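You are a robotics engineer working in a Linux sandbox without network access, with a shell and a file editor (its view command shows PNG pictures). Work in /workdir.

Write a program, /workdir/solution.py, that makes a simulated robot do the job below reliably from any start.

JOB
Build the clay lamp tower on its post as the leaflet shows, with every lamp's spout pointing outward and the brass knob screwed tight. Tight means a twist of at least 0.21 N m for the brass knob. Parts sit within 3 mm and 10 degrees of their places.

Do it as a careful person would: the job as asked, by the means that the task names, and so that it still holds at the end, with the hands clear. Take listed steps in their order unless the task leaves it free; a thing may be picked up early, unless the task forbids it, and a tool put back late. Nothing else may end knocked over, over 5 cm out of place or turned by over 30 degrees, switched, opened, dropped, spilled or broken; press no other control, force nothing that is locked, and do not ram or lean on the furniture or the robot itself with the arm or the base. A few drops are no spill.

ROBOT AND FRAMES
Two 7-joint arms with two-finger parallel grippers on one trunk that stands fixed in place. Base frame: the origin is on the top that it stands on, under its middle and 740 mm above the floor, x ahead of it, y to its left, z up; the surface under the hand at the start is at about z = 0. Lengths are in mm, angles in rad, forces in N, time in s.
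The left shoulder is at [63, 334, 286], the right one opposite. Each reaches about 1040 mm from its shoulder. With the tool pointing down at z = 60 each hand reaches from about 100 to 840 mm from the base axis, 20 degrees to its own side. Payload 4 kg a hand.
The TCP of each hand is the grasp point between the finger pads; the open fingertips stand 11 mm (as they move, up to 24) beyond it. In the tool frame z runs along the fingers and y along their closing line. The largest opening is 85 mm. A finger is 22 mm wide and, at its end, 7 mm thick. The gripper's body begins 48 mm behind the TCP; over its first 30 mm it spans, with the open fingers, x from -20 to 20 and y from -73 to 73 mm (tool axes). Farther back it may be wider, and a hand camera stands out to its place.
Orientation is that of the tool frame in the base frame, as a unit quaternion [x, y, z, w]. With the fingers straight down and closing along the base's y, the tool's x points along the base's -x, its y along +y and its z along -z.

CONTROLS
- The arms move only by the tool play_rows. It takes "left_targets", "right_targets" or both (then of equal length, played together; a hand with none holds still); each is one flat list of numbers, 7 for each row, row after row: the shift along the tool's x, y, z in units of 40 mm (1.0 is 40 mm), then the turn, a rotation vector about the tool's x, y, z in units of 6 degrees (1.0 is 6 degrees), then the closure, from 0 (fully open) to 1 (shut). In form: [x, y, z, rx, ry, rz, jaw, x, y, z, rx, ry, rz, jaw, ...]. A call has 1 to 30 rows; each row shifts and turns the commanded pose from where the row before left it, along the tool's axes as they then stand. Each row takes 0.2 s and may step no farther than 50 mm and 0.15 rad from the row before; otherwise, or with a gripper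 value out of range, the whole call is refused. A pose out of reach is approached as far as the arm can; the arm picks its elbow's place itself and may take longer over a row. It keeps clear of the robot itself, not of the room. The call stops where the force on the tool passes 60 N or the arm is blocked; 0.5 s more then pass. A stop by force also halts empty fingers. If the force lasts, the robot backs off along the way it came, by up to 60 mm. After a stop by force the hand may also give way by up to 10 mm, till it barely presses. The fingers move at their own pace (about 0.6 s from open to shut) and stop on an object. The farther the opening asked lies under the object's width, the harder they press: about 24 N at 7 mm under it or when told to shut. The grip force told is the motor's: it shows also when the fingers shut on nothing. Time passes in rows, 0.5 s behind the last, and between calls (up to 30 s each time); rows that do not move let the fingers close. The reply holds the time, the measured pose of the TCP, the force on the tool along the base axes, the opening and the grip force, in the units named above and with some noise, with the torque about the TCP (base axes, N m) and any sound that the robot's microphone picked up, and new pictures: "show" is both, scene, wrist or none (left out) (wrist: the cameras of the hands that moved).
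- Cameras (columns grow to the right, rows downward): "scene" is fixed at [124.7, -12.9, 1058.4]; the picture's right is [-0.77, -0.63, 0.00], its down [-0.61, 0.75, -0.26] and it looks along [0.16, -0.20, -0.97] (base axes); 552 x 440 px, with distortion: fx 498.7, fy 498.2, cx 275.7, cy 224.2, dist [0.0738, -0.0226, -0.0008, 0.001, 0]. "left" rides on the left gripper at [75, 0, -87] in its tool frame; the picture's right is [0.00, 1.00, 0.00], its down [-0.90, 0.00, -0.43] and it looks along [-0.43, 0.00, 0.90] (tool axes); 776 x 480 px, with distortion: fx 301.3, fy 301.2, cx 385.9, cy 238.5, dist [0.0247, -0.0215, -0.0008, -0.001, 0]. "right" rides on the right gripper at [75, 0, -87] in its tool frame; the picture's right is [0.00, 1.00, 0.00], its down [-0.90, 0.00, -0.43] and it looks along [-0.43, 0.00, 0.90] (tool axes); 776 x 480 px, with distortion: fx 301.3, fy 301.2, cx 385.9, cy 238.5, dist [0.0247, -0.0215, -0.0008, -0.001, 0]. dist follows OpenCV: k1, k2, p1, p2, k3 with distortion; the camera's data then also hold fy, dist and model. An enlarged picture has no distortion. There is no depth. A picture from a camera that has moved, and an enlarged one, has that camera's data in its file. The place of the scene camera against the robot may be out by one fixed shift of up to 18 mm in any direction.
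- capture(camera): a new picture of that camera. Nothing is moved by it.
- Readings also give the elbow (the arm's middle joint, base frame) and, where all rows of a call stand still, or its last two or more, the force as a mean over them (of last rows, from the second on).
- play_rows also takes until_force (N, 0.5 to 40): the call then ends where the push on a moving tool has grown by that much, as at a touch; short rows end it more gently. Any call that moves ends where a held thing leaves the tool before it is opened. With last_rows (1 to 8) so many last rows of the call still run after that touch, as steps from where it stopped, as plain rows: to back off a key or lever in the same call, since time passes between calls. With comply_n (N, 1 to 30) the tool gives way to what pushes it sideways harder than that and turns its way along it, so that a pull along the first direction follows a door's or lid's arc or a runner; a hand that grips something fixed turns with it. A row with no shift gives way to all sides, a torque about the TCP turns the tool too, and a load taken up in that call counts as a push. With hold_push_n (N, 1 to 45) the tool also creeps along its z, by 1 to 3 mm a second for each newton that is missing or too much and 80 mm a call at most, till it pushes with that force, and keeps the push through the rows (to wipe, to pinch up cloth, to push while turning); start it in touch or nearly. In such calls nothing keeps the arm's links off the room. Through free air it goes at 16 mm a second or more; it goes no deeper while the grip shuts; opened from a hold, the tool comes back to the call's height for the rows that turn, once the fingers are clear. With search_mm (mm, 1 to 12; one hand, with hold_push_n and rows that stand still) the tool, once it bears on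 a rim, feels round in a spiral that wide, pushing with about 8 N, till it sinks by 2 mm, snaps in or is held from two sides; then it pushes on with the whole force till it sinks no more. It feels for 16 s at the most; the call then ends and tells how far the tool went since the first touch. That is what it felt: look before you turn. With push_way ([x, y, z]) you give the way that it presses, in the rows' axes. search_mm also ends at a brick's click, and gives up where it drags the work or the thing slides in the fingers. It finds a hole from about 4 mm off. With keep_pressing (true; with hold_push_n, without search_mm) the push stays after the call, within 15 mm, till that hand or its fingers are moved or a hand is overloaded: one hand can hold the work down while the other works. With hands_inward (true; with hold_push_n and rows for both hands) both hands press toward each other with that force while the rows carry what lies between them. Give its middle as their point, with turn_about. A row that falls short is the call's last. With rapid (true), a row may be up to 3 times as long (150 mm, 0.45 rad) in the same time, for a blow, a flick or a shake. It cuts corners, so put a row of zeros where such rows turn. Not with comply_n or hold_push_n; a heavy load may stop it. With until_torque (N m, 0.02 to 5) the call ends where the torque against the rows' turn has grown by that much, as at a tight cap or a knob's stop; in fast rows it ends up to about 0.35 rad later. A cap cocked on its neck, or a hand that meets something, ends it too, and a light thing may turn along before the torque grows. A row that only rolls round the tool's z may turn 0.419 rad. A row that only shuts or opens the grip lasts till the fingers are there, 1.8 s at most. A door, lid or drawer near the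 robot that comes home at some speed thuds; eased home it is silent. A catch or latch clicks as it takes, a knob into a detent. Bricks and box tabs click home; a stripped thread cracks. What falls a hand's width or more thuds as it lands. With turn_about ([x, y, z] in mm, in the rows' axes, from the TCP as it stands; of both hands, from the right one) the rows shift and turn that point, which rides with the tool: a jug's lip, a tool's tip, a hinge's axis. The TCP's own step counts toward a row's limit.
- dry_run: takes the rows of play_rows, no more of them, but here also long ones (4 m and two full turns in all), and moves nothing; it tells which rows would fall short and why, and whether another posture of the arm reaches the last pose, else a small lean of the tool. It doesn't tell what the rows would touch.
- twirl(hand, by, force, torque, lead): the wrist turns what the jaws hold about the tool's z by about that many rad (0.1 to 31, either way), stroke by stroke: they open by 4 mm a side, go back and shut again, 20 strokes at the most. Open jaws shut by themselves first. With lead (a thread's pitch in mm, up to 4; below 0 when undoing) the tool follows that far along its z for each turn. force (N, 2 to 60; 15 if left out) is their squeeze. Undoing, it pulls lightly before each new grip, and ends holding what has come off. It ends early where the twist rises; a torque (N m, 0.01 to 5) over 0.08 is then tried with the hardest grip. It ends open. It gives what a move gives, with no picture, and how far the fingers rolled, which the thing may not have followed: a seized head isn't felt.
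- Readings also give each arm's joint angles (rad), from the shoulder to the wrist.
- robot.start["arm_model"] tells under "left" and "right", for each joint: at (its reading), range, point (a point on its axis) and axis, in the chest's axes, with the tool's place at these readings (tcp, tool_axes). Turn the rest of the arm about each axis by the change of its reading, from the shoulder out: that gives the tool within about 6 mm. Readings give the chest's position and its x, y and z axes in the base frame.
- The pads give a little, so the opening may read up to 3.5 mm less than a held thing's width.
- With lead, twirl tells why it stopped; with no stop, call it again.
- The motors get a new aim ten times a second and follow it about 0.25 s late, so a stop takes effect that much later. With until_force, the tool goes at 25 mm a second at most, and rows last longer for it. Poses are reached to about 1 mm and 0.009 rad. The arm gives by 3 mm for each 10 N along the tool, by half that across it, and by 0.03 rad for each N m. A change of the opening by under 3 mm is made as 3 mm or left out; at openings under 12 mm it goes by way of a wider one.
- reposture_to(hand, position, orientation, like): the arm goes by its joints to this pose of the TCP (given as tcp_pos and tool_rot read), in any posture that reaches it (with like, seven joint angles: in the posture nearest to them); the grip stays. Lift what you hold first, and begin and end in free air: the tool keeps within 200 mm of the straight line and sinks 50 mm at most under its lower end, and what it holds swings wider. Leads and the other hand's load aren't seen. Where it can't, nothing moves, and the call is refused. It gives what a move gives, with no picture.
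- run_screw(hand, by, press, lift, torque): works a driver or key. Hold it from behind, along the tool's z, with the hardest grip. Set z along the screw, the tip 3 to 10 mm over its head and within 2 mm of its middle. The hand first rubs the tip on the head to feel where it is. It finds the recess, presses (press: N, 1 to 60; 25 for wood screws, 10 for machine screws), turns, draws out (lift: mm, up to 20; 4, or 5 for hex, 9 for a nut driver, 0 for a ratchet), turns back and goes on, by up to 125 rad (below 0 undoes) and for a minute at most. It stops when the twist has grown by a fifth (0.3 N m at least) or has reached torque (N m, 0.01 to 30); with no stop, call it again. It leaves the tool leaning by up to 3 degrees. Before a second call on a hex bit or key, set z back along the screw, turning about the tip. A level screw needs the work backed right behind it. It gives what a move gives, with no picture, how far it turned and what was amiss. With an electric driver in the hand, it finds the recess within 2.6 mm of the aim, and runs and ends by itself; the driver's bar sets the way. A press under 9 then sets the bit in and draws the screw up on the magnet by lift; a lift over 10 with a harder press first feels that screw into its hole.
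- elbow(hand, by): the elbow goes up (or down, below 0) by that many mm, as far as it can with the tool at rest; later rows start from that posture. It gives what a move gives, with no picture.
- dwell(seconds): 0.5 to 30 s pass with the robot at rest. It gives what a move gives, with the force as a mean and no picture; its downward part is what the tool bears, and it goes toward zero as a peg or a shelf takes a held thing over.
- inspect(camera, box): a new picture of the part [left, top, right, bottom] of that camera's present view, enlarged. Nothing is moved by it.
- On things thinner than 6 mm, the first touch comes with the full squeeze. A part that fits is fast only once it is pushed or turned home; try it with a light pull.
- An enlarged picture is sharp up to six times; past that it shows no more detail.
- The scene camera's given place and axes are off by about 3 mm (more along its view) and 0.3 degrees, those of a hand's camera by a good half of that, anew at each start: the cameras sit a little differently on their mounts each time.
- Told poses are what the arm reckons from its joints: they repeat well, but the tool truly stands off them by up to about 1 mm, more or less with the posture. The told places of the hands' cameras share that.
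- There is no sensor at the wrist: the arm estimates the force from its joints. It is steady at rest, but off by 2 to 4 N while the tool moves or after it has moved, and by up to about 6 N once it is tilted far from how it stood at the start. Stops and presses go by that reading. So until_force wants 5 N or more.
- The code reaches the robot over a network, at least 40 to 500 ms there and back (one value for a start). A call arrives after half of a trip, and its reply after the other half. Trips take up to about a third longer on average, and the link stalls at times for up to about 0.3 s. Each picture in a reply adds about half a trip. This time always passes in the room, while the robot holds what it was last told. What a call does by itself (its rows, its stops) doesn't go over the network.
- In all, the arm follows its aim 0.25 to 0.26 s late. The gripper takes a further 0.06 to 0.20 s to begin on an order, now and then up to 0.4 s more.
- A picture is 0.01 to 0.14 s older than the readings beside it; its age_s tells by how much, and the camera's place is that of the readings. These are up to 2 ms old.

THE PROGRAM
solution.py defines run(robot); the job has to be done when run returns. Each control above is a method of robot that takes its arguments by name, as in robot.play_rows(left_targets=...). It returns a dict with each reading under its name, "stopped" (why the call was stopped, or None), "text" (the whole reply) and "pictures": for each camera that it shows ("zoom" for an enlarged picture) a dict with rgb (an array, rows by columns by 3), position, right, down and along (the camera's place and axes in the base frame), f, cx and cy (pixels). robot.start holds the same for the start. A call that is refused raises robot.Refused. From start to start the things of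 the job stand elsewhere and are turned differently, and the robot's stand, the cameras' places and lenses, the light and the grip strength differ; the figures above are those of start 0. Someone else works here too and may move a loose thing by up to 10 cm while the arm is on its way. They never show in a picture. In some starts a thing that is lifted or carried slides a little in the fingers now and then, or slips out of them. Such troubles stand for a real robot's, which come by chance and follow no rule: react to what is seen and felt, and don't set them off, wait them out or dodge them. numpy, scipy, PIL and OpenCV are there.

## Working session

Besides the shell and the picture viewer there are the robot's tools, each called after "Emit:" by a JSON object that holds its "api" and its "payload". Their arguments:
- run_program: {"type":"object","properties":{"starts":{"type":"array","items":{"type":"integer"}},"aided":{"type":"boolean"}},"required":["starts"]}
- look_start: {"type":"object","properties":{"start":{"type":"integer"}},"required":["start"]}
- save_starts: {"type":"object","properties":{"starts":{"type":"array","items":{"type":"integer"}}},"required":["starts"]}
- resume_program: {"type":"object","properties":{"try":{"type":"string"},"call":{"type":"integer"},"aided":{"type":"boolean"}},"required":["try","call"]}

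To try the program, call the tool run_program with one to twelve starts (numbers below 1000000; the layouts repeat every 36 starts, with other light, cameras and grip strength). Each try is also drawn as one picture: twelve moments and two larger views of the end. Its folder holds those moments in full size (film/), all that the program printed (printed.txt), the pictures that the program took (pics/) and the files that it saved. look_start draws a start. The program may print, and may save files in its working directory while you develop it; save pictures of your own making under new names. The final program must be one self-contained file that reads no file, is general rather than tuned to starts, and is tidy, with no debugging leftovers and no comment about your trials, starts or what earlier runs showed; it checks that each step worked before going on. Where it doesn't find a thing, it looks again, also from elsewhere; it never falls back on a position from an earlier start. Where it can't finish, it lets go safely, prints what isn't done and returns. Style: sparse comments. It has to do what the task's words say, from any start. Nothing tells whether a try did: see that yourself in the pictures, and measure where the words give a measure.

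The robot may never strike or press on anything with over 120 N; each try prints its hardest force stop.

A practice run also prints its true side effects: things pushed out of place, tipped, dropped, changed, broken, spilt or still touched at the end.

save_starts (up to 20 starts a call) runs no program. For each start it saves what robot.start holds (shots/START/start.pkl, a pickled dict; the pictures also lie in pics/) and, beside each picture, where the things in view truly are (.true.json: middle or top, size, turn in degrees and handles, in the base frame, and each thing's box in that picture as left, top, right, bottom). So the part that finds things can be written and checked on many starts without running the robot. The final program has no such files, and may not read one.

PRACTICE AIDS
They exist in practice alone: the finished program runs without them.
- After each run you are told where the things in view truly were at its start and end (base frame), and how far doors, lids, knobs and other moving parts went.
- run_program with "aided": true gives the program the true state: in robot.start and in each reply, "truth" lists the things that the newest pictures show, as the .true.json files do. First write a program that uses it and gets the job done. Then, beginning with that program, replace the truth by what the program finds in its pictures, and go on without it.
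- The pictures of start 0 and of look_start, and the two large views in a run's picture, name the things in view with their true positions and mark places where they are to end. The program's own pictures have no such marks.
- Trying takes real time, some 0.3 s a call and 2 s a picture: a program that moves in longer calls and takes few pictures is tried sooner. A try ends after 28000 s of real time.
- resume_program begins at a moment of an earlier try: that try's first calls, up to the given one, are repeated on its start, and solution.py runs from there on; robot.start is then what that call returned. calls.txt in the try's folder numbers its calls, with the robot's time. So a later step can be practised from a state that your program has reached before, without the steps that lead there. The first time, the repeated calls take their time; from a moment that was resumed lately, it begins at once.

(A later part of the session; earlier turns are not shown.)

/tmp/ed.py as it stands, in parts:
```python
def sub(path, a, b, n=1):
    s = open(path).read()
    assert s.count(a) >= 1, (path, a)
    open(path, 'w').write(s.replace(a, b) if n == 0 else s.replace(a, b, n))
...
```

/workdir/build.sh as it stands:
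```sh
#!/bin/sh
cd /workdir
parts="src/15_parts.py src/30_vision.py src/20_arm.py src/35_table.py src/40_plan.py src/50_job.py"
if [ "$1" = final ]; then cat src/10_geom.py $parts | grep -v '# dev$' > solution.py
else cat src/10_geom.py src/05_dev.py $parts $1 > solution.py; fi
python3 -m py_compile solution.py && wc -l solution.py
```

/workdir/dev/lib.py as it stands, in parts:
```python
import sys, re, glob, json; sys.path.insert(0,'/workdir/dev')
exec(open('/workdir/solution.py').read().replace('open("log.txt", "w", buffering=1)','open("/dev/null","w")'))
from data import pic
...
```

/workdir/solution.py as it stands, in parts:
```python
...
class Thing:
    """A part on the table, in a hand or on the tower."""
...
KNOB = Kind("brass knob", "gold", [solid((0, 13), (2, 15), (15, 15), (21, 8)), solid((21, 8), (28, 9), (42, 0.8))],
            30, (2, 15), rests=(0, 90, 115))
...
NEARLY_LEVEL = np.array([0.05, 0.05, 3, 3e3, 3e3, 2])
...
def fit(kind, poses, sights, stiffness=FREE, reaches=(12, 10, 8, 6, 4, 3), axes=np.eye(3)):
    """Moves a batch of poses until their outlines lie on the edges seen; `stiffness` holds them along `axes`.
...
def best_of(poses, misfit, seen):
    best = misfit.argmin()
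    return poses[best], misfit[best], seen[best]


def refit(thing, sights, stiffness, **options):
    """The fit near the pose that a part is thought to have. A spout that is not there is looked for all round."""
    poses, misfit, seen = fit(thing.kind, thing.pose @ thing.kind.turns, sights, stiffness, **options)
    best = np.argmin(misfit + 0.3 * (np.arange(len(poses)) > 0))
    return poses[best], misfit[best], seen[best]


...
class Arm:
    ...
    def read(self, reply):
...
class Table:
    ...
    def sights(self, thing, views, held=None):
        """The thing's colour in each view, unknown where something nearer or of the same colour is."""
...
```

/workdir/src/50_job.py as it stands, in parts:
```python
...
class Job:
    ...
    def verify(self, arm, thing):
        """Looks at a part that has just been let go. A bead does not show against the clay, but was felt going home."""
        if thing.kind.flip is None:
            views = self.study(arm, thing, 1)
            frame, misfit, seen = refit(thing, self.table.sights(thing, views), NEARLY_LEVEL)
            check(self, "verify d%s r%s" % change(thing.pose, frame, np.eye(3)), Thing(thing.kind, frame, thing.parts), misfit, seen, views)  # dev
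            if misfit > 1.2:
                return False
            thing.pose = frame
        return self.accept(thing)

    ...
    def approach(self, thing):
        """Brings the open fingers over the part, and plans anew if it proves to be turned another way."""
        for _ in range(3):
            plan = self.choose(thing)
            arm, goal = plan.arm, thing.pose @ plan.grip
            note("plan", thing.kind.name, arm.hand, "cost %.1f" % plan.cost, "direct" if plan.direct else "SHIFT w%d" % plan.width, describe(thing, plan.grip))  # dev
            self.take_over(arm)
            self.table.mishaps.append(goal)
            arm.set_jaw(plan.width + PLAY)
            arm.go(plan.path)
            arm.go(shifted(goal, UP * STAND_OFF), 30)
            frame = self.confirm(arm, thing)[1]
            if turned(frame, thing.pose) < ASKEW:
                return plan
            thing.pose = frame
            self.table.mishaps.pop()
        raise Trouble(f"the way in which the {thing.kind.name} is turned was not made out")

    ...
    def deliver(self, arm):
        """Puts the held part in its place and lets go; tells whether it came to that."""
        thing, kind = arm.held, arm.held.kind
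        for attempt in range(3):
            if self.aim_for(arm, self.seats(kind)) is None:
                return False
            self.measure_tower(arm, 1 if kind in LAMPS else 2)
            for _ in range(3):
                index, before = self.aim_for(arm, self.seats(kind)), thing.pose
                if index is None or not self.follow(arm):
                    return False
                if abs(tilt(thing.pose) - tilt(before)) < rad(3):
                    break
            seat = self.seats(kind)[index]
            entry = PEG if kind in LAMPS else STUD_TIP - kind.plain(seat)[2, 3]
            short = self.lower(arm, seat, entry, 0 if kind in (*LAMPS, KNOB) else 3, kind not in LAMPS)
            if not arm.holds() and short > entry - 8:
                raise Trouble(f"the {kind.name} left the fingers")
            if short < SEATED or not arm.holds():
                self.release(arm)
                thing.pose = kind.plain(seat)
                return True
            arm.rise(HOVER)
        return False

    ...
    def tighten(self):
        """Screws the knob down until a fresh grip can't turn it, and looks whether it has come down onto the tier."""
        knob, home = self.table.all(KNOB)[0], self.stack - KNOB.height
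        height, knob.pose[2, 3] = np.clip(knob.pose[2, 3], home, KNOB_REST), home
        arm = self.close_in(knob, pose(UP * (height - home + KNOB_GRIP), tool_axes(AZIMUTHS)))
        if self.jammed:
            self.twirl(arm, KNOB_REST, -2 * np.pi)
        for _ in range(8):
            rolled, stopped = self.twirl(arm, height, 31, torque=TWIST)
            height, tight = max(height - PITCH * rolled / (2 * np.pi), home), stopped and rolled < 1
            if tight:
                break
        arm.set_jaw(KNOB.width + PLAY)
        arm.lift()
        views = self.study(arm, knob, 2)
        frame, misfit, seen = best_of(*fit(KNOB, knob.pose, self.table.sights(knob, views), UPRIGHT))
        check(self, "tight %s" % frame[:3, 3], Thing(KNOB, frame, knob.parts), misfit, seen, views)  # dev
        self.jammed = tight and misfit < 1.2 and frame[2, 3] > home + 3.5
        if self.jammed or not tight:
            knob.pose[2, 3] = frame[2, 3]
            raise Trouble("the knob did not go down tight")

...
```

```bash
cd /workdir && python3 - <<'E'
import sys; sys.path.insert(0,'/tmp')
from ed import *
sub(J,'frame, misfit, seen = refit(thing, self.table.sights(thing, views), NEARLY_LEVEL)','frame, misfit, _ = refit(thing, self.table.sights(thing, views), NEARLY_LEVEL)')
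sub(J,'Thing(thing.kind, frame, thing.parts), misfit, seen, views)  # dev','Thing(thing.kind, frame, thing.parts), misfit, _, views)  # dev')
sub(J,'frame, misfit, seen = best_of(*fit(KNOB,','frame, misfit, _ = best_of(*fit(KNOB,')
sub(J,'Thing(KNOB, frame, knob.parts), misfit, seen, views)','Thing(KNOB, frame, knob.parts), misfit, _, views)')
sub(J,'for attempt in range(3):','for _ in range(3):')
s=open(A).read(); open(A,'w').write('\n'+s)
E
grep -n "attempt" src/50_job.py; ./build.sh final; awk 'length($0)>120 {print NR": "length($0)": "$0}' solution.py; python3 - <<'E'
import re
s=open('/workdir/solution.py').read()
for m in re.finditer(r'\n+# -{20,} \w+',s): print(repr(m.group(0)[:6]), m.group(0).split()[-1])
E
sed -n 1,60p dev/whole.py; sed -n 1,50p dev/harness.py
```

```text
18:        self.attempt, self.random = 0, np.random.default_rng(0)
119:        score += 0.07 * self.attempt * self.random.random(len(OFFSETS))
470:            if kind.flip is not None and self.attempt and self.feel_for_bead(kind):
523:        for self.attempt in range(ATTEMPTS):
525:                if self.attempt:
527:                    self.survey((-40, 0, 40)[self.attempt % 3])
536:        if not self.attempt:
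1700 solution.py
'\n\n\n# -' poses
'\n\n\n# -' parts
'\n\n\n# -' pictures
'\n\n\n# -' arms
'\n\n\n# -' the
'\n\n\n# -' planning
'\n\n\n# -' the
exec(open('/workdir/dev/harness.py').read())
for S in map(int,sys.argv[1:]):
    job=load(S); LOG.clear(); t0=time.time()
    for th in job.table.things:
        if th.kind in LAMPS and tilt(th.pose)<rad(11): fall(th,job.table)
    try:
        while job.todo():
            for job.attempt in range(7):
                try: job.add(); break
                except Trouble as e: note('TROUBLE',e); job.recover(); job.take_over(None)
            else: raise Trouble('gave up')
        knob=job.table.all(KNOB)[0]; job.close_in(knob,pose(UP*(8+fingertip(KNOB.width)),tool_axes(AZIMUTHS))); job.recover(); job.take_over(None)
    except Trouble as e: note('FAILED',e)
    print('==',S,'rows',job.robot.rows,'elbow to wall %.0f'%(job.robot.worst-job.table.wall),'%.0fs'%(time.time()-t0))
    for l in LOG:
        m=re.search(r'cost ([\d.]+)',l)
        if re.search('TROUBLE|FAILED|LIMIT|SHIFT|reposture|set down',l) or m and float(m[1])>6: print('  ',l[:170],flush=True)
"""Runs the job's planning on a kinematic stand-in for the robot."""
exec(open('/workdir/dev/lib.py').read())
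KINDS={k.name:k for k in (FOOT,POST,*STEPS)}
LOG=[]
def note(*a): LOG.append(' '.join(str(x) for x in a))
dump_state=check=imprinted=lambda *a,**k:None
class Fake:
    class Refused(Exception): pass
    def __init__(s,S):
        s.start=pickle.load(open(f'/workdir/shots/{S}/start.pkl','rb')); s.arms={h:Arm(s,h) for h in ('left','right')}; s.rows=0; s.worst=1e9; s.width=0
    def reply(s):
        r={'stopped':None,'text':''}
        for h,a in s.arms.items():
            r.update({f'{h}_tcp_pos':a.at[:3,3],f'{h}_tool_rot':Rotation.from_matrix(a.at[:3,:3]).as_quat(),f'{h}_joint angles':a.joints,f'{h}_wrist_force':[0,0,0],f'{h}_torque':[0,0,0],f'{h}_opening':a.opening,f'{h}_finger_force':a.squeeze})
        return r
    def dry_run(s,**k): return {'text':''}
    def dwell(s,**k): return s.reply()
    def play_rows(s,**k):
        for h,a in s.arms.items():
            if h+'_targets' in k:
                P=[a.at]
                for r in np.reshape(k[h+'_targets'],(-1,7)): P.append(P[-1]@pose(r[:3]*40,turn(r[3:6]*rad(6))))
                ang,pl,miss=a.follow(a.joints,np.array(P)[None]); a.joints=ang[0,-1]; a.at=P[-1]; s.rows+=len(P)+2
                if h=='right': s.worst=min(s.worst,pl[0,:,3,1].min())
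                over=np.maximum(ang[0]-a.limits[:,1],a.limits[:,0]-ang[0]).max(0)
                if over.max()>0.02 or miss.max()>5: note('LIMIT',h,over.argmax()+1,'%.2f %.0f'%(over.max(),miss.max()))
                o=85*(1-r[6]); w=s.width; a.opening,a.squeeze=(w,25) if abs(o-(w-8))<0.1 else (o,0)
        return s.reply()
    def elbow(s,hand,by):
        a=s.arms[hand]; q=a.joints
        for _ in range(80):
            _,ax,pt=a.forward(q[None]); J=np.concatenate([np.cross(ax[0],a.at[:3,3]-pt[0])/1000,ax[0]],1); n=np.linalg.svd(J.T)[2][-1]
            c=[a.follow(q+d*n,a.at[None,None])[0][0,-1] for d in (0.05,-0.05)]
            z=a.forward(np.array(c+[q]))[2][:,3,2]; i=z.argmax()
            if i==2 or (c[i]>a.limits[:,1]).any() or (c[i]<a.limits[:,0]).any(): break
            q=c[i]
        a.joints=q; return s.reply()
    def reposture_to(s,hand,position,orientation,like):
        a=s.arms[hand]; goal=pose(position,Rotation.from_quat(orientation).as_matrix()); best=None
        for j1 in (-1,0,1):
          for j7 in (-2,0,2):
            q=np.array(like,float); q[0]=j1; q[6]=j7; q=wrap(a.follow(q,between(a.forward(q[None])[0][0],goal,15)[None])[0][0,-1])
            if best is None or np.linalg.norm(q-like)<np.linalg.norm(best-like): best=q
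        a.joints,a.at=best,goal; return s.reply()
def fall(thing,table):
    k,P=thing.kind,thing.kind.plain(thing.pose); t=np.degrees(tilt(P)); mid=apply(P,k.middle)[0]
    new=0 if t<32 else 90 if k not in LAMPS else 50 if t<115 else 180
    if t>0.01:
        R=turn(unit(np.cross(UP,P[:3,2]) if t<179.9 else np.array([1.,0,0]))*rad(new-t))@P[:3,:3]
        if not new: R=spin(heading(R))
```

```bash
cd /workdir && ./build.sh && export OMP_NUM_THREADS=1 && (timeout 500 python3 dev/whole.py 0 2>&1 | tail -15) ; ./build.sh final
```

```text
1835 solution.py
Traceback (most recent call last):
  File "/workdir/dev/whole.py", line 3, in <module>
    job=load(S); LOG.clear(); t0=time.time()
  File "<string>", line 67, in load
FileNotFoundError: [Errno 2] No such file or directory: '/workdir/my/states/0.pkl'
1700 solution.py
```

```bash
cd /workdir && ls my/states | head -50 | tr '\n' ' '; ./build.sh && export OMP_NUM_THREADS=1 && S=$(ls my/states | head -1 | sed 's/.pkl//') && (timeout 500 python3 dev/whole.py $S 2>&1 | tail -15) ; ./build.sh final
```

```text
10.pkl 11.pkl 12.pkl 13.pkl 15.pkl 2.pkl 22.pkl 24.pkl 25.pkl 28.pkl 30.pkl 31.pkl 33.pkl 35.pkl 4.pkl 5.pkl 6.pkl 7.pkl 8.pkl 9.pkl 1835 solution.py
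== 10 rows 2334 elbow to wall 167 20s
1700 solution.py
```

Emit:
{"api": "run_program", "payload": {"starts": [144,145,146,147,157,158,160,169,170,171,173,174]}}

```text
start 144: the program ran to its end; ended at 1355 s after 904 calls; force stops 0; side effects: none; picture: runs/031_start144/film.png
truly, at the start (base frame, mm): lamp tower foot middle [398.0, -190.0, 97.0], turned -90.0 degrees; short bead middle [454.0, -75.0, 26.0], turned -5.0 degrees; wide tier middle [433.0, 95.0, 28.0], turned -45.0 degrees; red oil lamp middle [232.0, -76.0, 13.0], turned -97.0 degrees; red oil lamp middle [284.0, 41.0, 25.0], turned -110.0 degrees; red oil lamp middle [288.0, 120.0, 25.0], turned -60.0 degrees; red oil lamp middle [379.0, -44.0, 25.0], turned -100.0 degrees; tall bead middle [561.0, -485.0, 20.0], turned -93.0 degrees; narrow tier middle [433.0, -475.0, 28.0], turned -90.0 degrees; yellow oil lamp middle [234.0, -374.0, 15.0], turned -50.0 degrees; yellow oil lamp middle [379.0, -323.0, 25.0], turned 70.0 degrees; yellow oil lamp middle [469.0, -316.0, 25.0], turned -26.0 degrees; yellow oil lamp middle [272.0, -529.0, 25.0], turned -112.0 degrees; brass knob middle [367.0, -565.0, 27.0], turned 115.0 degrees; narrow tier board middle [388.0, -440.0, 6.0], turned -90.0 degrees; wide tier board middle [388.0, 60.0, 6.0], turned -90.0 degrees
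truly, at the end (base frame, mm): lamp tower foot middle [398.0, -190.0, 97.0], turned -90.0 degrees; short bead middle [399.0, -190.0, 54.0], turned -65.0 degrees; wide tier middle [398.0, -190.0, 84.0], turned -92.0 degrees; red oil lamp middle [319.0, -188.0, 81.0], turned -89.0 degrees; red oil lamp middle [396.0, -270.0, 81.0], turned -1.0 degrees; red oil lamp middle [400.0, -111.0, 81.0], turned 180.0 degrees; red oil lamp middle [479.0, -192.0, 81.0], turned 88.0 degrees; tall bead middle [398.0, -191.0, 123.0], turned -51.0 degrees; narrow tier middle [399.0, -190.0, 162.0], turned -90.0 degrees; yellow oil lamp middle [442.0, -233.0, 159.0], turned 44.0 degrees; yellow oil lamp middle [356.0, -146.0, 159.0], turned -135.0 degrees; yellow oil lamp middle [442.0, -147.0, 159.0], turned 135.0 degrees; yellow oil lamp middle [355.0, -232.0, 159.0], turned -45.0 degrees; brass knob middle [398.0, -190.0, 199.0], turned -112.0 degrees; cloth middle [376.0, 402.0, 26.0], its own corners [[373.0, 403.0, 1.0], [333.0, 495.0, 10.0], [325.0, 352.0, 16.0], [321.0, 299.0, 1.0]], 20% lying open; narrow tier board middle [388.0, -440.0, 6.0], turned -90.0 degrees
Trouble: the red lamp has been moved

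start 145: the program ran to its end; ended at 1410 s after 859 calls; force stops 0; side effects: none; picture: runs/031_start145/film.png
truly, at the start (base frame, mm): lamp tower foot middle [321.0, 10.0, 97.0], turned -159.0 degrees; short bead middle [482.0, 163.0, 26.0], turned -89.0 degrees; wide tier middle [423.0, 302.0, 28.0], turned -44.0 degrees; red oil lamp middle [283.0, 162.0, 25.0], turned -74.0 degrees; red oil lamp middle [276.0, 244.0, 25.0], turned -109.0 degrees; red oil lamp middle [245.0, 344.0, 25.0], turned 1.0 degrees; red oil lamp middle [373.0, 161.0, 25.0], turned -99.0 degrees; tall bead middle [516.0, -157.0, 35.0], turned 158.0 degrees; narrow tier middle [493.0, -292.0, 28.0], turned -22.0 degrees; yellow oil lamp middle [289.0, -141.0, 25.0], turned -75.0 degrees; yellow oil lamp middle [348.0, -223.0, 25.0], turned -140.0 degrees; yellow oil lamp middle [255.0, -315.0, 25.0], turned 107.0 degrees; yellow oil lamp middle [379.0, -134.0, 25.0], turned -100.0 degrees; brass knob middle [314.0, -397.0, 11.0], turned -56.0 degrees; wide tier board middle [379.0, 266.0, 6.0], turned -89.0 degrees; leaflet middle [671.0, 20.0, 133.0], turned -89.0 degrees
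truly, at the end (base frame, mm): lamp tower foot middle [321.0, 10.0, 97.0], turned -159.0 degrees; short bead middle [321.0, 10.0, 54.0], turned -133.0 degrees; wide tier middle [322.0, 10.0, 84.0], turned -70.0 degrees; red oil lamp middle [349.0, -65.0, 81.0], turned 20.0 degrees; red oil lamp middle [294.0, 84.0, 81.0], turned -160.0 degrees; red oil lamp middle [246.0, -18.0, 81.0], turned -73.0 degrees; red oil lamp middle [397.0, 37.0, 81.0], turned 113.0 degrees; tall bead middle [322.0, 10.0, 123.0], turned -172.0 degrees; narrow tier middle [322.0, 10.0, 162.0], turned 20.0 degrees; yellow oil lamp middle [296.0, -46.0, 159.0], turned -24.0 degrees; yellow oil lamp middle [267.0, 35.0, 159.0], turned -116.0 degrees; yellow oil lamp middle [348.0, 65.0, 159.0], turned 156.0 degrees; yellow oil lamp middle [377.0, -17.0, 159.0], turned 64.0 degrees; brass knob middle [321.0, 10.0, 199.0], turned 84.0 degrees; cloth middle [376.0, 602.0, 26.0], its own corners [[372.0, 603.0, 1.0], [332.0, 695.0, 10.0], [325.0, 553.0, 16.0], [320.0, 499.0, 1.0]], 20% lying open; narrow tier board middle [388.0, -240.0, 6.0], turned -90.0 degrees
Trouble: the short bead slipped from the fingers
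Trouble: the red lamp has been moved

start 146: the program ran to its end; ended at 946 s after 687 calls; force stops 0; side effects: none; picture: runs/031_start146/film.png
truly, at the start (base frame, mm): lamp tower foot middle [430.0, -234.0, 97.0], turned -89.0 degrees; short bead middle [498.0, -96.0, 26.0], turned -89.0 degrees; wide tier middle [480.0, 101.0, 28.0], turned 175.0 degrees; red oil lamp middle [299.0, -96.0, 25.0], turned -74.0 degrees; red oil lamp middle [293.0, -13.0, 25.0], turned -109.0 degrees; red oil lamp middle [318.0, 122.0, 25.0], turned 100.0 degrees; red oil lamp middle [389.0, -97.0, 25.0], turned -99.0 degrees; tall bead middle [490.0, -387.0, 35.0], turned -90.0 degrees; narrow tier middle [460.0, -522.0, 28.0], turned -111.0 degrees; yellow oil lamp middle [255.0, -354.0, 25.0], turned -158.0 degrees; yellow oil lamp middle [286.0, -471.0, 25.0], turned -110.0 degrees; yellow oil lamp middle [289.0, -556.0, 25.0], turned -60.0 degrees; yellow oil lamp middle [416.0, -390.0, 25.0], turned -44.0 degrees; brass knob middle [345.0, -607.0, 33.0], turned 90.0 degrees; narrow tier board middle [390.0, -492.0, 6.0], turned -90.0 degrees; wide tier board middle [396.0, 7.0, 6.0], turned -89.0 degrees
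truly, at the end (base frame, mm): lamp tower foot middle [430.0, -235.0, 97.0], turned -89.0 degrees; short bead middle [431.0, -235.0, 54.0], turned -89.0 degrees; wide tier middle [430.0, -234.0, 84.0], turned -178.0 degrees; red oil lamp middle [351.0, -237.0, 81.0], turned -88.0 degrees; red oil lamp middle [427.0, -154.0, 81.0], turned -178.0 degrees; red oil lamp middle [510.0, -231.0, 81.0], turned 92.0 degrees; red oil lamp middle [433.0, -314.0, 81.0], turned 1.0 degrees; tall bead middle [430.0, -233.0, 123.0], turned -61.0 degrees; narrow tier middle [430.0, -234.0, 162.0], turned -89.0 degrees; yellow oil lamp middle [386.0, -192.0, 159.0], turned -132.0 degrees; yellow oil lamp middle [473.0, -189.0, 159.0], turned 137.0 degrees; yellow oil lamp middle [389.0, -278.0, 159.0], turned -43.0 degrees; yellow oil lamp middle [475.0, -276.0, 159.0], turned 48.0 degrees; brass knob middle [430.0, -235.0, 199.0], turned 151.0 degrees; cloth middle [376.0, 352.0, 26.0], its own corners [[373.0, 353.0, 1.0], [333.0, 445.0, 10.0], [325.0, 302.0, 16.0], [321.0, 249.0, 1.0]], 20% lying open; narrow tier board middle [390.0, -492.0, 6.0], turned -90.0 degrees

start 147: the program ran to its end; ended at 995 s after 694 calls; force stops 0; side effects: none; picture: runs/031_start147/film.png
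truly, at the start (base frame, mm): lamp tower foot middle [386.0, -172.0, 97.0], turned -91.0 degrees; short bead middle [480.0, -43.0, 26.0], turned -91.0 degrees; wide tier middle [427.0, 98.0, 28.0], turned -46.0 degrees; red oil lamp middle [282.0, -37.0, 25.0], turned -76.0 degrees; red oil lamp middle [278.0, 46.0, 25.0], turned -111.0 degrees; red oil lamp middle [282.0, 124.0, 25.0], turned -61.0 degrees; red oil lamp middle [371.0, -41.0, 25.0], turned -101.0 degrees; tall bead middle [508.0, -357.0, 35.0], turned -87.0 degrees; narrow tier middle [433.0, -475.0, 28.0], turned -90.0 degrees; yellow oil lamp middle [290.0, -310.0, 25.0], turned 11.0 degrees; yellow oil lamp middle [269.0, -405.0, 25.0], turned -69.0 degrees; yellow oil lamp middle [288.0, -504.0, 25.0], turned -60.0 degrees; yellow oil lamp middle [377.0, -313.0, 25.0], turned 124.0 degrees; brass knob middle [343.0, -555.0, 33.0], turned 90.0 degrees; wide tier board middle [382.0, 63.0, 6.0], turned -91.0 degrees; narrow tier board middle [388.0, -440.0, 6.0], turned -90.0 degrees
truly, at the end (base frame, mm): lamp tower foot middle [386.0, -172.0, 97.0], turned -93.0 degrees; short bead middle [386.0, -172.0, 54.0], turned -124.0 degrees; wide tier middle [386.0, -172.0, 84.0], turned -93.0 degrees; red oil lamp middle [382.0, -253.0, 81.0], turned -4.0 degrees; red oil lamp middle [390.0, -93.0, 81.0], turned 177.0 degrees; red oil lamp middle [307.0, -168.0, 81.0], turned -93.0 degrees; red oil lamp middle [466.0, -176.0, 81.0], turned 88.0 degrees; tall bead middle [386.0, -173.0, 123.0], turned -59.0 degrees; narrow tier middle [386.0, -173.0, 162.0], turned -3.0 degrees; yellow oil lamp middle [427.0, -218.0, 159.0], turned 43.0 degrees; yellow oil lamp middle [341.0, -214.0, 159.0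], turned -49.0 degrees; yellow oil lamp middle [431.0, -132.0, 159.0], turned 132.0 degrees; yellow oil lamp middle [346.0, -128.0, 159.0], turned -138.0 degrees; brass knob middle [386.0, -172.0, 199.0], turned 150.0 degrees; cloth middle [376.0, 402.0, 26.0], its own corners [[373.0, 403.0, 1.0], [333.0, 495.0, 10.0], [325.0, 352.0, 16.0], [321.0, 299.0, 1.0]], 20% lying open; narrow tier board middle [388.0, -440.0, 6.0], turned -90.0 degrees

start 157: the program ran to its end; ended at 1382 s after 767 calls; force stops 0; side effects: none; picture: runs/031_start157/film.png
truly, at the start (base frame, mm): lamp tower foot middle [464.0, -238.0, 97.0], turned 86.0 degrees; short bead middle [492.0, -90.0, 26.0], turned -87.0 degrees; wide tier middle [430.0, 47.0, 28.0], turned -42.0 degrees; red oil lamp middle [294.0, -96.0, 25.0], turned -72.0 degrees; red oil lamp middle [285.0, -14.0, 25.0], turned -107.0 degrees; red oil lamp middle [239.0, 156.0, 16.0], turned -72.0 degrees; red oil lamp middle [384.0, -95.0, 25.0], turned -97.0 degrees; tall bead middle [524.0, -371.0, 35.0], turned -177.0 degrees; narrow tier middle [481.0, -507.0, 28.0], turned -3.0 degrees; yellow oil lamp middle [261.0, -389.0, 25.0], turned 114.0 degrees; yellow oil lamp middle [317.0, -464.0, 25.0], turned 2.0 degrees; yellow oil lamp middle [326.0, -533.0, 25.0], turned 98.0 degrees; yellow oil lamp middle [359.0, -369.0, 25.0], turned 5.0 degrees; brass knob middle [320.0, -626.0, 27.0], turned -73.0 degrees; narrow tier board middle [388.0, -490.0, 6.0], turned -90.0 degrees; leaflet middle [663.0, -191.0, 133.0], turned -89.0 degrees
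truly, at the end (base frame, mm): lamp tower foot middle [464.0, -236.0, 97.0], turned 58.0 degrees; short bead middle [465.0, -236.0, 54.0], turned -144.0 degrees; wide tier middle [465.0, -237.0, 84.0], turned -122.0 degrees; red oil lamp middle [507.0, -168.0, 81.0], turned 153.0 degrees; red oil lamp middle [533.0, -279.0, 81.0], turned 58.0 degrees; red oil lamp middle [396.0, -194.0, 81.0], turned -117.0 degrees; red oil lamp middle [422.0, -305.0, 81.0], turned -32.0 degrees; tall bead middle [465.0, -237.0, 123.0], turned 155.0 degrees; narrow tier middle [465.0, -237.0, 162.0], turned -31.0 degrees; yellow oil lamp middle [524.0, -221.0, 159.0], turned 104.0 degrees; yellow oil lamp middle [406.0, -252.0, 159.0], turned -74.0 degrees; yellow oil lamp middle [450.0, -178.0, 159.0], turned -167.0 degrees; yellow oil lamp middle [480.0, -296.0, 159.0], turned 15.0 degrees; brass knob middle [464.0, -236.0, 199.0], turned -171.0 degrees; cloth middle [376.0, 352.0, 26.0], its own corners [[373.0, 353.0, 1.0], [333.0, 445.0, 10.0], [325.0, 302.0, 16.0], [321.0, 249.0, 1.0]], 20% lying open; leaflet middle [130.0, -994.0, 513.0], turned -180.0 degrees

start 158: the program ran to its end; ended at 1199 s after 771 calls; force stops 0; side effects: none; picture: runs/031_start158/film.png
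truly, at the start (base frame, mm): lamp tower foot middle [442.0, -237.0, 97.0], turned -86.0 degrees; short bead middle [488.0, -95.0, 26.0], turned -90.0 degrees; wide tier middle [433.0, 45.0, 28.0], turned -45.0 degrees; red oil lamp middle [289.0, -91.0, 25.0], turned -75.0 degrees; red oil lamp middle [284.0, -9.0, 25.0], turned -110.0 degrees; red oil lamp middle [256.0, 117.0, 25.0], turned 174.0 degrees; red oil lamp middle [379.0, -94.0, 25.0], turned -100.0 degrees; tall bead middle [498.0, -428.0, 35.0], turned -132.0 degrees; narrow tier middle [412.0, -530.0, 28.0], turned 172.0 degrees; yellow oil lamp middle [293.0, -387.0, 25.0], turned -78.0 degrees; yellow oil lamp middle [283.0, -464.0, 25.0], turned -113.0 degrees; yellow oil lamp middle [281.0, -550.0, 25.0], turned -63.0 degrees; yellow oil lamp middle [416.0, -390.0, 25.0], turned 24.0 degrees; brass knob middle [443.0, -637.0, 27.0], turned -159.0 degrees; narrow tier board middle [385.0, -492.0, 6.0], turned -93.0 degrees; wide tier board middle [388.0, 10.0, 6.0], turned -90.0 degrees
truly, at the end (base frame, mm): lamp tower foot middle [442.0, -237.0, 97.0], turned -86.0 degrees; short bead middle [443.0, -237.0, 54.0], turned -119.0 degrees; wide tier middle [442.0, -237.0, 84.0], turned -87.0 degrees; red oil lamp middle [446.0, -317.0, 81.0], turned 4.0 degrees; red oil lamp middle [362.0, -242.0, 81.0], turned -87.0 degrees; red oil lamp middle [437.0, -157.0, 81.0], turned -176.0 degrees; red oil lamp middle [521.0, -233.0, 81.0], turned 93.0 degrees; tall bead middle [442.0, -237.0, 123.0], turned -102.0 degrees; narrow tier middle [442.0, -238.0, 162.0], turned -178.0 degrees; yellow oil lamp middle [400.0, -283.0, 159.0], turned -43.0 degrees; yellow oil lamp middle [484.0, -194.0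, 159.0], turned 137.0 degrees; yellow oil lamp middle [398.0, -197.0, 159.0], turned -133.0 degrees; yellow oil lamp middle [487.0, -280.0, 159.0], turned 48.0 degrees; brass knob middle [442.0, -237.0, 199.0], turned 28.0 degrees; cloth middle [376.0, 352.0, 26.0], its own corners [[373.0, 353.0, 1.0], [333.0, 445.0, 10.0], [325.0, 302.0, 16.0], [321.0, 249.0, 1.0]], 20% lying open; narrow tier board middle [385.0, -492.0, 6.0], turned -93.0 degrees
Trouble: the brass knob is not where it was

start 160: the program ran to its end; ended at 1094 s after 815 calls; force stops 0; side effects: none; picture: runs/031_start160/film.png
truly, at the start (base frame, mm): lamp tower foot middle [375.0, -182.0, 97.0], turned -92.0 degrees; short bead middle [486.0, -45.0, 26.0], turned -90.0 degrees; wide tier middle [400.0, 114.0, 28.0], turned -99.0 degrees; red oil lamp middle [235.0, -53.0, 18.0], turned 82.0 degrees; red oil lamp middle [230.0, 94.0, 13.0], turned -100.0 degrees; red oil lamp middle [247.0, 201.0, 25.0], turned 168.0 degrees; red oil lamp middle [341.0, -56.0, 25.0], turned -111.0 degrees; tall bead middle [407.0, -313.0, 35.0], turned -122.0 degrees; narrow tier middle [457.0, -529.0, 28.0], turned -170.0 degrees; yellow oil lamp middle [282.0, -335.0, 25.0], turned -77.0 degrees; yellow oil lamp middle [275.0, -412.0, 25.0], turned -112.0 degrees; yellow oil lamp middle [275.0, -498.0, 25.0], turned -62.0 degrees; yellow oil lamp middle [442.0, -403.0, 25.0], turned -23.0 degrees; brass knob middle [272.0, -573.0, 27.0], turned -14.0 degrees; leaflet middle [651.0, -175.0, 133.0], turned -88.0 degrees; narrow tier board middle [378.0, -437.0, 6.0], turned -92.0 degrees
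truly, at the end (base frame, mm): lamp tower foot middle [376.0, -182.0, 97.0], turned -92.0 degrees; short bead middle [376.0, -181.0, 54.0], turned -149.0 degrees; wide tier middle [376.0, -182.0, 84.0], turned -94.0 degrees; red oil lamp middle [371.0, -262.0, 81.0], turned -4.0 degrees; red oil lamp middle [382.0, -103.0, 81.0], turned 177.0 degrees; red oil lamp middle [456.0, -188.0, 81.0], turned 85.0 degrees; red oil lamp middle [296.0, -177.0, 81.0], turned -93.0 degrees; tall bead middle [376.0, -183.0, 123.0], turned -123.0 degrees; narrow tier middle [376.0, -182.0, 162.0], turned -92.0 degrees; yellow oil lamp middle [335.0, -138.0, 159.0], turned -137.0 degrees; yellow oil lamp middle [421.0, -141.0, 159.0], turned 133.0 degrees; yellow oil lamp middle [418.0, -227.0, 159.0], turned 43.0 degrees; yellow oil lamp middle [332.0, -224.0, 159.0], turned -47.0 degrees; brass knob middle [376.0, -182.0, 199.0], turned 6.0 degrees; cloth middle [376.0, 402.0, 26.0], its own corners [[372.0, 403.0, 1.0], [333.0, 495.0, 10.0], [325.0, 353.0, 16.0], [320.0, 299.0, 1.0]], 20% lying open; narrow tier board middle [378.0, -437.0, 6.0], turned -92.0 degrees
Trouble: the brass knob is not where it was

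start 169: the program ran to its end; ended at 988 s after 702 calls; force stops 0; side effects: none; picture: runs/031_start169/film.png
truly, at the start (base frame, mm): lamp tower foot middle [380.0, -251.0, 97.0], turned -94.0 degrees; short bead middle [439.0, -89.0, 26.0], turned -88.0 degrees; wide tier middle [378.0, 48.0, 28.0], turned -43.0 degrees; red oil lamp middle [240.0, -94.0, 25.0], turned -73.0 degrees; red oil lamp middle [186.0, -18.0, 20.0], turned 92.0 degrees; red oil lamp middle [192.0, 139.0, 25.0], turned 168.0 degrees; red oil lamp middle [330.0, -93.0, 25.0], turned -98.0 degrees; tall bead middle [468.0, -409.0, 35.0], turned -42.0 degrees; narrow tier middle [419.0, -579.0, 28.0], turned 12.0 degrees; yellow oil lamp middle [214.0, -353.0, 25.0], turned 167.0 degrees; yellow oil lamp middle [234.0, -469.0, 25.0], turned -110.0 degrees; yellow oil lamp middle [238.0, -554.0, 25.0], turned -60.0 degrees; yellow oil lamp middle [358.0, -387.0, 25.0], turned -46.0 degrees; wide tier board middle [335.0, 11.0, 6.0], turned -88.0 degrees; narrow tier board middle [338.0, -490.0, 6.0], turned -90.0 degrees; leaflet middle [630.0, -243.0, 133.0], turned -89.0 degrees
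truly, at the end (base frame, mm): lamp tower foot middle [380.0, -252.0, 97.0], turned -94.0 degrees; short bead middle [381.0, -252.0, 54.0], turned -57.0 degrees; wide tier middle [380.0, -252.0, 84.0], turned -95.0 degrees; red oil lamp middle [374.0, -332.0, 81.0], turned -5.0 degrees; red oil lamp middle [386.0, -173.0, 81.0], turned 173.0 degrees; red oil lamp middle [301.0, -245.0, 81.0], turned -98.0 degrees; red oil lamp middle [460.0, -259.0, 81.0], turned 87.0 degrees; tall bead middle [380.0, -251.0, 123.0], turned -15.0 degrees; narrow tier middle [380.0, -252.0, 162.0], turned 85.0 degrees; yellow oil lamp middle [426.0, -213.0, 159.0], turned 130.0 degrees; yellow oil lamp middle [334.0, -293.0, 159.0], turned -50.0 degrees; yellow oil lamp middle [420.0, -300.0, 159.0], turned 40.0 degrees; yellow oil lamp middle [341.0, -206.0, 159.0], turned -139.0 degrees; brass knob middle [380.0, -252.0, 199.0], turned -168.0 degrees; cloth middle [326.0, 352.0, 26.0], its own corners [[323.0, 353.0, 1.0], [283.0, 445.0, 10.0], [275.0, 302.0, 16.0], [271.0, 249.0, 1.0]], 20% lying open; narrow tier board middle [338.0, -490.0, 6.0], turned -90.0 degrees

start 170: the program ran to its end; ended at 1135 s after 745 calls; force stops 0; side effects: none; picture: runs/031_start170/film.png
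truly, at the start (base frame, mm): lamp tower foot middle [398.0, -175.0, 97.0], turned -90.0 degrees; short bead middle [486.0, -33.0, 26.0], turned -89.0 degrees; wide tier middle [428.0, 106.0, 28.0], turned -44.0 degrees; red oil lamp middle [287.0, -33.0, 25.0], turned -74.0 degrees; red oil lamp middle [281.0, 49.0, 25.0], turned -109.0 degrees; red oil lamp middle [282.0, 128.0, 25.0], turned -59.0 degrees; red oil lamp middle [377.0, -34.0, 25.0], turned -99.0 degrees; tall bead middle [463.0, -358.0, 35.0], turned -134.0 degrees; narrow tier middle [493.0, -519.0, 28.0], turned 14.0 degrees; yellow oil lamp middle [293.0, -324.0, 25.0], turned -79.0 degrees; yellow oil lamp middle [283.0, -401.0, 25.0], turned -114.0 degrees; yellow oil lamp middle [280.0, -486.0, 25.0], turned -64.0 degrees; yellow oil lamp middle [378.0, -355.0, 25.0], turned 57.0 degrees; brass knob middle [331.0, -541.0, 33.0], turned 86.0 degrees; narrow tier board middle [385.0, -430.0, 6.0], turned -94.0 degrees; wide tier board middle [384.0, 70.0, 6.0], turned -89.0 degrees
truly, at the end (base frame, mm): lamp tower foot middle [398.0, -175.0, 97.0], turned -90.0 degrees; short bead middle [399.0, -174.0, 54.0], turned -89.0 degrees; wide tier middle [399.0, -174.0, 84.0], turned -91.0 degrees; red oil lamp middle [319.0, -173.0, 81.0], turned -91.0 degrees; red oil lamp middle [400.0, -94.0, 81.0], turned 180.0 degrees; red oil lamp middle [397.0, -254.0, 81.0], turned -1.0 degrees; red oil lamp middle [479.0, -176.0, 81.0], turned 89.0 degrees; tall bead middle [398.0, -174.0, 123.0], turned -104.0 degrees; narrow tier middle [399.0, -174.0, 162.0], turned 91.0 degrees; yellow oil lamp middle [356.0, -218.0, 159.0], turned -45.0 degrees; yellow oil lamp middle [356.0, -132.0, 159.0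], turned -134.0 degrees; yellow oil lamp middle [441.0, -130.0, 159.0], turned 135.0 degrees; yellow oil lamp middle [442.0, -216.0, 159.0], turned 45.0 degrees; brass knob middle [398.0, -175.0, 199.0], turned 146.0 degrees; cloth middle [376.0, 402.0, 26.0], its own corners [[372.0, 403.0, 1.0], [333.0, 495.0, 10.0], [325.0, 353.0, 16.0], [320.0, 299.0, 1.0]], 20% lying open; leaflet middle [130.0, -944.0, 513.0], turned -180.0 degrees
Trouble: the red lamp has been moved

start 171: the program ran to its end; ended at 1198 s after 801 calls; force stops 0; side effects: none; picture: runs/031_start171/film.png
truly, at the start (base frame, mm): lamp tower foot middle [408.0, -184.0, 97.0], turned -99.0 degrees; short bead middle [487.0, -30.0, 26.0], turned -88.0 degrees; wide tier middle [427.0, 108.0, 28.0], turned -43.0 degrees; red oil lamp middle [288.0, -33.0, 25.0], turned -73.0 degrees; red oil lamp middle [280.0, 49.0, 25.0], turned -108.0 degrees; red oil lamp middle [281.0, 128.0, 25.0], turned -58.0 degrees; red oil lamp middle [378.0, -33.0, 25.0], turned -98.0 degrees; tall bead middle [507.0, -312.0, 35.0], turned -166.0 degrees; narrow tier middle [511.0, -500.0, 28.0], turned -137.0 degrees; yellow oil lamp middle [251.0, -327.0, 25.0], turned -143.0 degrees; yellow oil lamp middle [284.0, -419.0, 25.0], turned -110.0 degrees; yellow oil lamp middle [288.0, -504.0, 25.0], turned -60.0 degrees; yellow oil lamp middle [376.0, -520.0, 25.0], turned 84.0 degrees; brass knob middle [415.0, -607.0, 11.0], turned -109.0 degrees; leaflet middle [666.0, -100.0, 133.0], turned -92.0 degrees; narrow tier board middle [388.0, -440.0, 6.0], turned -90.0 degrees
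truly, at the end (base frame, mm): lamp tower foot middle [408.0, -184.0, 97.0], turned -99.0 degrees; short bead middle [408.0, -184.0, 54.0], turned -58.0 degrees; wide tier middle [408.0, -184.0, 84.0], turned -9.0 degrees; red oil lamp middle [330.0, -171.0, 81.0], turned -99.0 degrees; red oil lamp middle [421.0, -105.0, 81.0], turned 171.0 degrees; red oil lamp middle [395.0, -262.0, 81.0], turned -9.0 degrees; red oil lamp middle [488.0, -197.0, 81.0], turned 80.0 degrees; tall bead middle [408.0, -183.0, 123.0], turned -138.0 degrees; narrow tier middle [408.0, -183.0, 162.0], turned -99.0 degrees; yellow oil lamp middle [359.0, -219.0, 159.0], turned -54.0 degrees; yellow oil lamp middle [373.0, -134.0, 159.0], turned -143.0 degrees; yellow oil lamp middle [458.0, -147.0, 159.0], turned 126.0 degrees; yellow oil lamp middle [444.0, -233.0, 159.0], turned 36.0 degrees; brass knob middle [408.0, -184.0, 199.0], turned 95.0 degrees; cloth middle [376.0, 402.0, 26.0], its own corners [[372.0, 403.0, 1.0], [333.0, 495.0, 10.0], [325.0, 353.0, 16.0], [320.0, 299.0, 1.0]], 20% lying open; narrow tier board middle [388.0, -440.0, 6.0], turned -90.0 degrees
Trouble: the narrow tier slipped from the fingers

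start 173: the program ran to its end; ended at 1110 s after 824 calls; force stops 0; side effects: none; picture: runs/031_start173/film.png
truly, at the start (base frame, mm): lamp tower foot middle [419.0, -190.0, 97.0], turned -89.0 degrees; short bead middle [504.0, -16.0, 26.0], turned 63.0 degrees; wide tier middle [455.0, 149.0, 28.0], turned -175.0 degrees; red oil lamp middle [300.0, -57.0, 25.0], turned -74.0 degrees; red oil lamp middle [293.0, 25.0, 25.0], turned -109.0 degrees; red oil lamp middle [258.0, 125.0, 25.0], turned -7.0 degrees; red oil lamp middle [389.0, -59.0, 25.0], turned -99.0 degrees; tall bead middle [523.0, -371.0, 35.0], turned -87.0 degrees; narrow tier middle [433.0, -475.0, 28.0], turned -90.0 degrees; yellow oil lamp middle [289.0, -341.0, 25.0], turned -75.0 degrees; yellow oil lamp middle [312.0, -421.0, 25.0], turned 86.0 degrees; yellow oil lamp middle [288.0, -504.0, 25.0], turned -60.0 degrees; yellow oil lamp middle [451.0, -320.0, 25.0], turned 140.0 degrees; brass knob middle [480.0, -562.0, 23.0], turned 60.0 degrees; leaflet middle [665.0, -208.0, 133.0], turned -88.0 degrees; narrow tier board middle [388.0, -440.0, 6.0], turned -90.0 degrees
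truly, at the end (base frame, mm): lamp tower foot middle [419.0, -190.0, 97.0], turned -89.0 degrees; short bead middle [419.0, -191.0, 54.0], turned 64.0 degrees; wide tier middle [419.0, -190.0, 84.0], turned 180.0 degrees; red oil lamp middle [419.0, -270.0, 81.0], turned 1.0 degrees; red oil lamp middle [419.0, -111.0, 81.0], turned 180.0 degrees; red oil lamp middle [340.0, -190.0, 81.0], turned -90.0 degrees; red oil lamp middle [500.0, -190.0, 81.0], turned 90.0 degrees; tall bead middle [419.0, -190.0, 123.0], turned -56.0 degrees; narrow tier middle [419.0, -190.0, 162.0], turned -89.0 degrees; yellow oil lamp middle [376.0, -234.0, 159.0], turned -45.0 degrees; yellow oil lamp middle [462.0, -147.0, 159.0], turned 131.0 degrees; yellow oil lamp middle [462.0, -233.0, 159.0], turned 46.0 degrees; yellow oil lamp middle [376.0, -148.0, 159.0], turned -134.0 degrees; brass knob middle [419.0, -190.0, 199.0], turned -52.0 degrees; cloth middle [376.0, 402.0, 26.0], its own corners [[373.0, 403.0, 1.0], [333.0, 495.0, 10.0], [325.0, 352.0, 16.0], [321.0, 299.0, 1.0]], 20% lying open; narrow tier board middle [388.0, -440.0, 6.0], turned -90.0 degrees
Trouble: the red lamp has been moved

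start 174: the program ran to its end; ended at 1267 s after 733 calls; force stops 0; side effects: none; picture: runs/031_start174/film.png
truly, at the start (base frame, mm): lamp tower foot middle [366.0, -136.0, 97.0], turned -97.0 degrees; short bead middle [488.0, 5.0, 26.0], turned -90.0 degrees; wide tier middle [433.0, 145.0, 28.0], turned -45.0 degrees; red oil lamp middle [289.0, 9.0, 25.0], turned -75.0 degrees; red oil lamp middle [284.0, 91.0, 25.0], turned -110.0 degrees; red oil lamp middle [288.0, 170.0, 25.0], turned -60.0 degrees; red oil lamp middle [379.0, 6.0, 25.0], turned -100.0 degrees; tall bead middle [501.0, -312.0, 35.0], turned 155.0 degrees; narrow tier middle [452.0, -469.0, 28.0], turned 10.0 degrees; yellow oil lamp middle [333.0, -275.0, 25.0], turned 151.0 degrees; yellow oil lamp middle [284.0, -369.0, 25.0], turned -110.0 degrees; yellow oil lamp middle [288.0, -454.0, 25.0], turned -60.0 degrees; yellow oil lamp middle [414.0, -287.0, 25.0], turned -173.0 degrees; brass knob middle [258.0, -593.0, 15.0], turned 66.0 degrees; narrow tier board middle [388.0, -390.0, 6.0], turned -90.0 degrees; leaflet middle [685.0, -158.0, 133.0], turned -90.0 degrees
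truly, at the end (base frame, mm): lamp tower foot middle [366.0, -136.0, 97.0], turned -97.0 degrees; short bead middle [365.0, -137.0, 54.0], turned -121.0 degrees; wide tier middle [366.0, -136.0, 84.0], turned -8.0 degrees; red oil lamp middle [356.0, -215.0, 81.0], turned -8.0 degrees; red oil lamp middle [377.0, -57.0, 81.0], turned 172.0 degrees; red oil lamp middle [286.0, -125.0, 81.0], turned -97.0 degrees; red oil lamp middle [445.0, -147.0, 81.0], turned 82.0 degrees; tall bead middle [366.0, -135.0, 123.0], turned -175.0 degrees; narrow tier middle [366.0, -136.0, 162.0], turned 83.0 degrees; yellow oil lamp middle [317.0, -173.0, 159.0], turned -52.0 degrees; yellow oil lamp middle [328.0, -87.0, 159.0], turned -142.0 degrees; yellow oil lamp middle [402.0, -184.0, 159.0], turned 37.0 degrees; yellow oil lamp middle [414.0, -99.0, 159.0], turned 127.0 degrees; brass knob middle [366.0, -136.0, 199.0], turned -40.0 degrees; cloth middle [376.0, 452.0, 26.0], its own corners [[372.0, 453.0, 1.0], [333.0, 545.0, 10.0], [325.0, 403.0, 16.0], [320.0, 349.0, 1.0]], 20% lying open; narrow tier board middle [388.0, -390.0, 6.0], turned -90.0 degrees
```

```bash
cd /workdir && ls runs/031_start157 runs/031_start157/film && cat runs/031_start157/printed.txt && grep -n "twirl" runs/031_start157/calls.txt | cut -c1-400; tail -70 runs/031_start157/calls.txt | cut -c1-160 | head -40; for s in 144 147 158; do grep -n twirl runs/031_start$s/calls.txt | cut -c1-250; done
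```

```text
runs/031_start157:
calls.txt
film
film.png
pics
printed.txt
solution.py

runs/031_start157/film:
00_0s.png
01_47s.png
02_106s.png
03_150s.png
04_208s.png
05_323s.png
06_448s.png
07_691s.png
08_810s.png
09_949s.png
10_1217s.png
11_1382s.png
709:709 1154.5 s twirl
712:712 1217.2 s twirl
715:715 1274.0 s twirl
718:718 1300.4 s twirl
721:721 1315.0 s twirl
698 1074.6 s play_rows
699 1075.0 s inspect
700 1075.7 s dry_run
701 1077.9 s play_rows
702 1078.4 s inspect
703 1080.5 s elbow
704 1081.0 s dry_run
705 1083.0 s play_rows
706 1084.3 s play_rows
707 1087.3 s play_rows
708 1088.7 s play_rows
709 1154.5 s twirl
710 1155.6 s play_rows
711 1157.0 s play_rows
712 1217.2 s twirl
713 1218.4 s play_rows
714 1219.7 s play_rows
715 1274.0 s twirl
716 1275.1 s play_rows
717 1276.5 s play_rows
718 1300.4 s twirl
719 1301.7 s play_rows
720 1303.1 s play_rows
721 1315.0 s twirl
722 1316.1 s play_rows
723 1318.1 s play_rows
724 1319.7 s play_rows
725 1320.1 s capture
726 1320.8 s dry_run
727 1322.4 s play_rows
728 1322.9 s inspect
729 1323.6 s dry_run
730 1325.5 s play_rows
731 1326.0 s inspect
732 1327.8 s play_rows
733 1328.2 s dry_run
734 1332.3 s play_rows
735 1333.9 s elbow
736 1334.4 s dry_run
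737 1337.9 s play_rows
848:848 1162.8 s twirl
851:851 1236.9 s twirl
854:854 1287.8 s twirl
857:857 1301.7 s twirl
639:639 807.7 s twirl
642:642 882.4 s twirl
645:645 932.7 s twirl
648:648 946.1 s twirl
716:716 1002.7 s twirl
719:719 1070.0 s twirl
722:722 1126.7 s twirl
725:725 1140.6 s twirl
```

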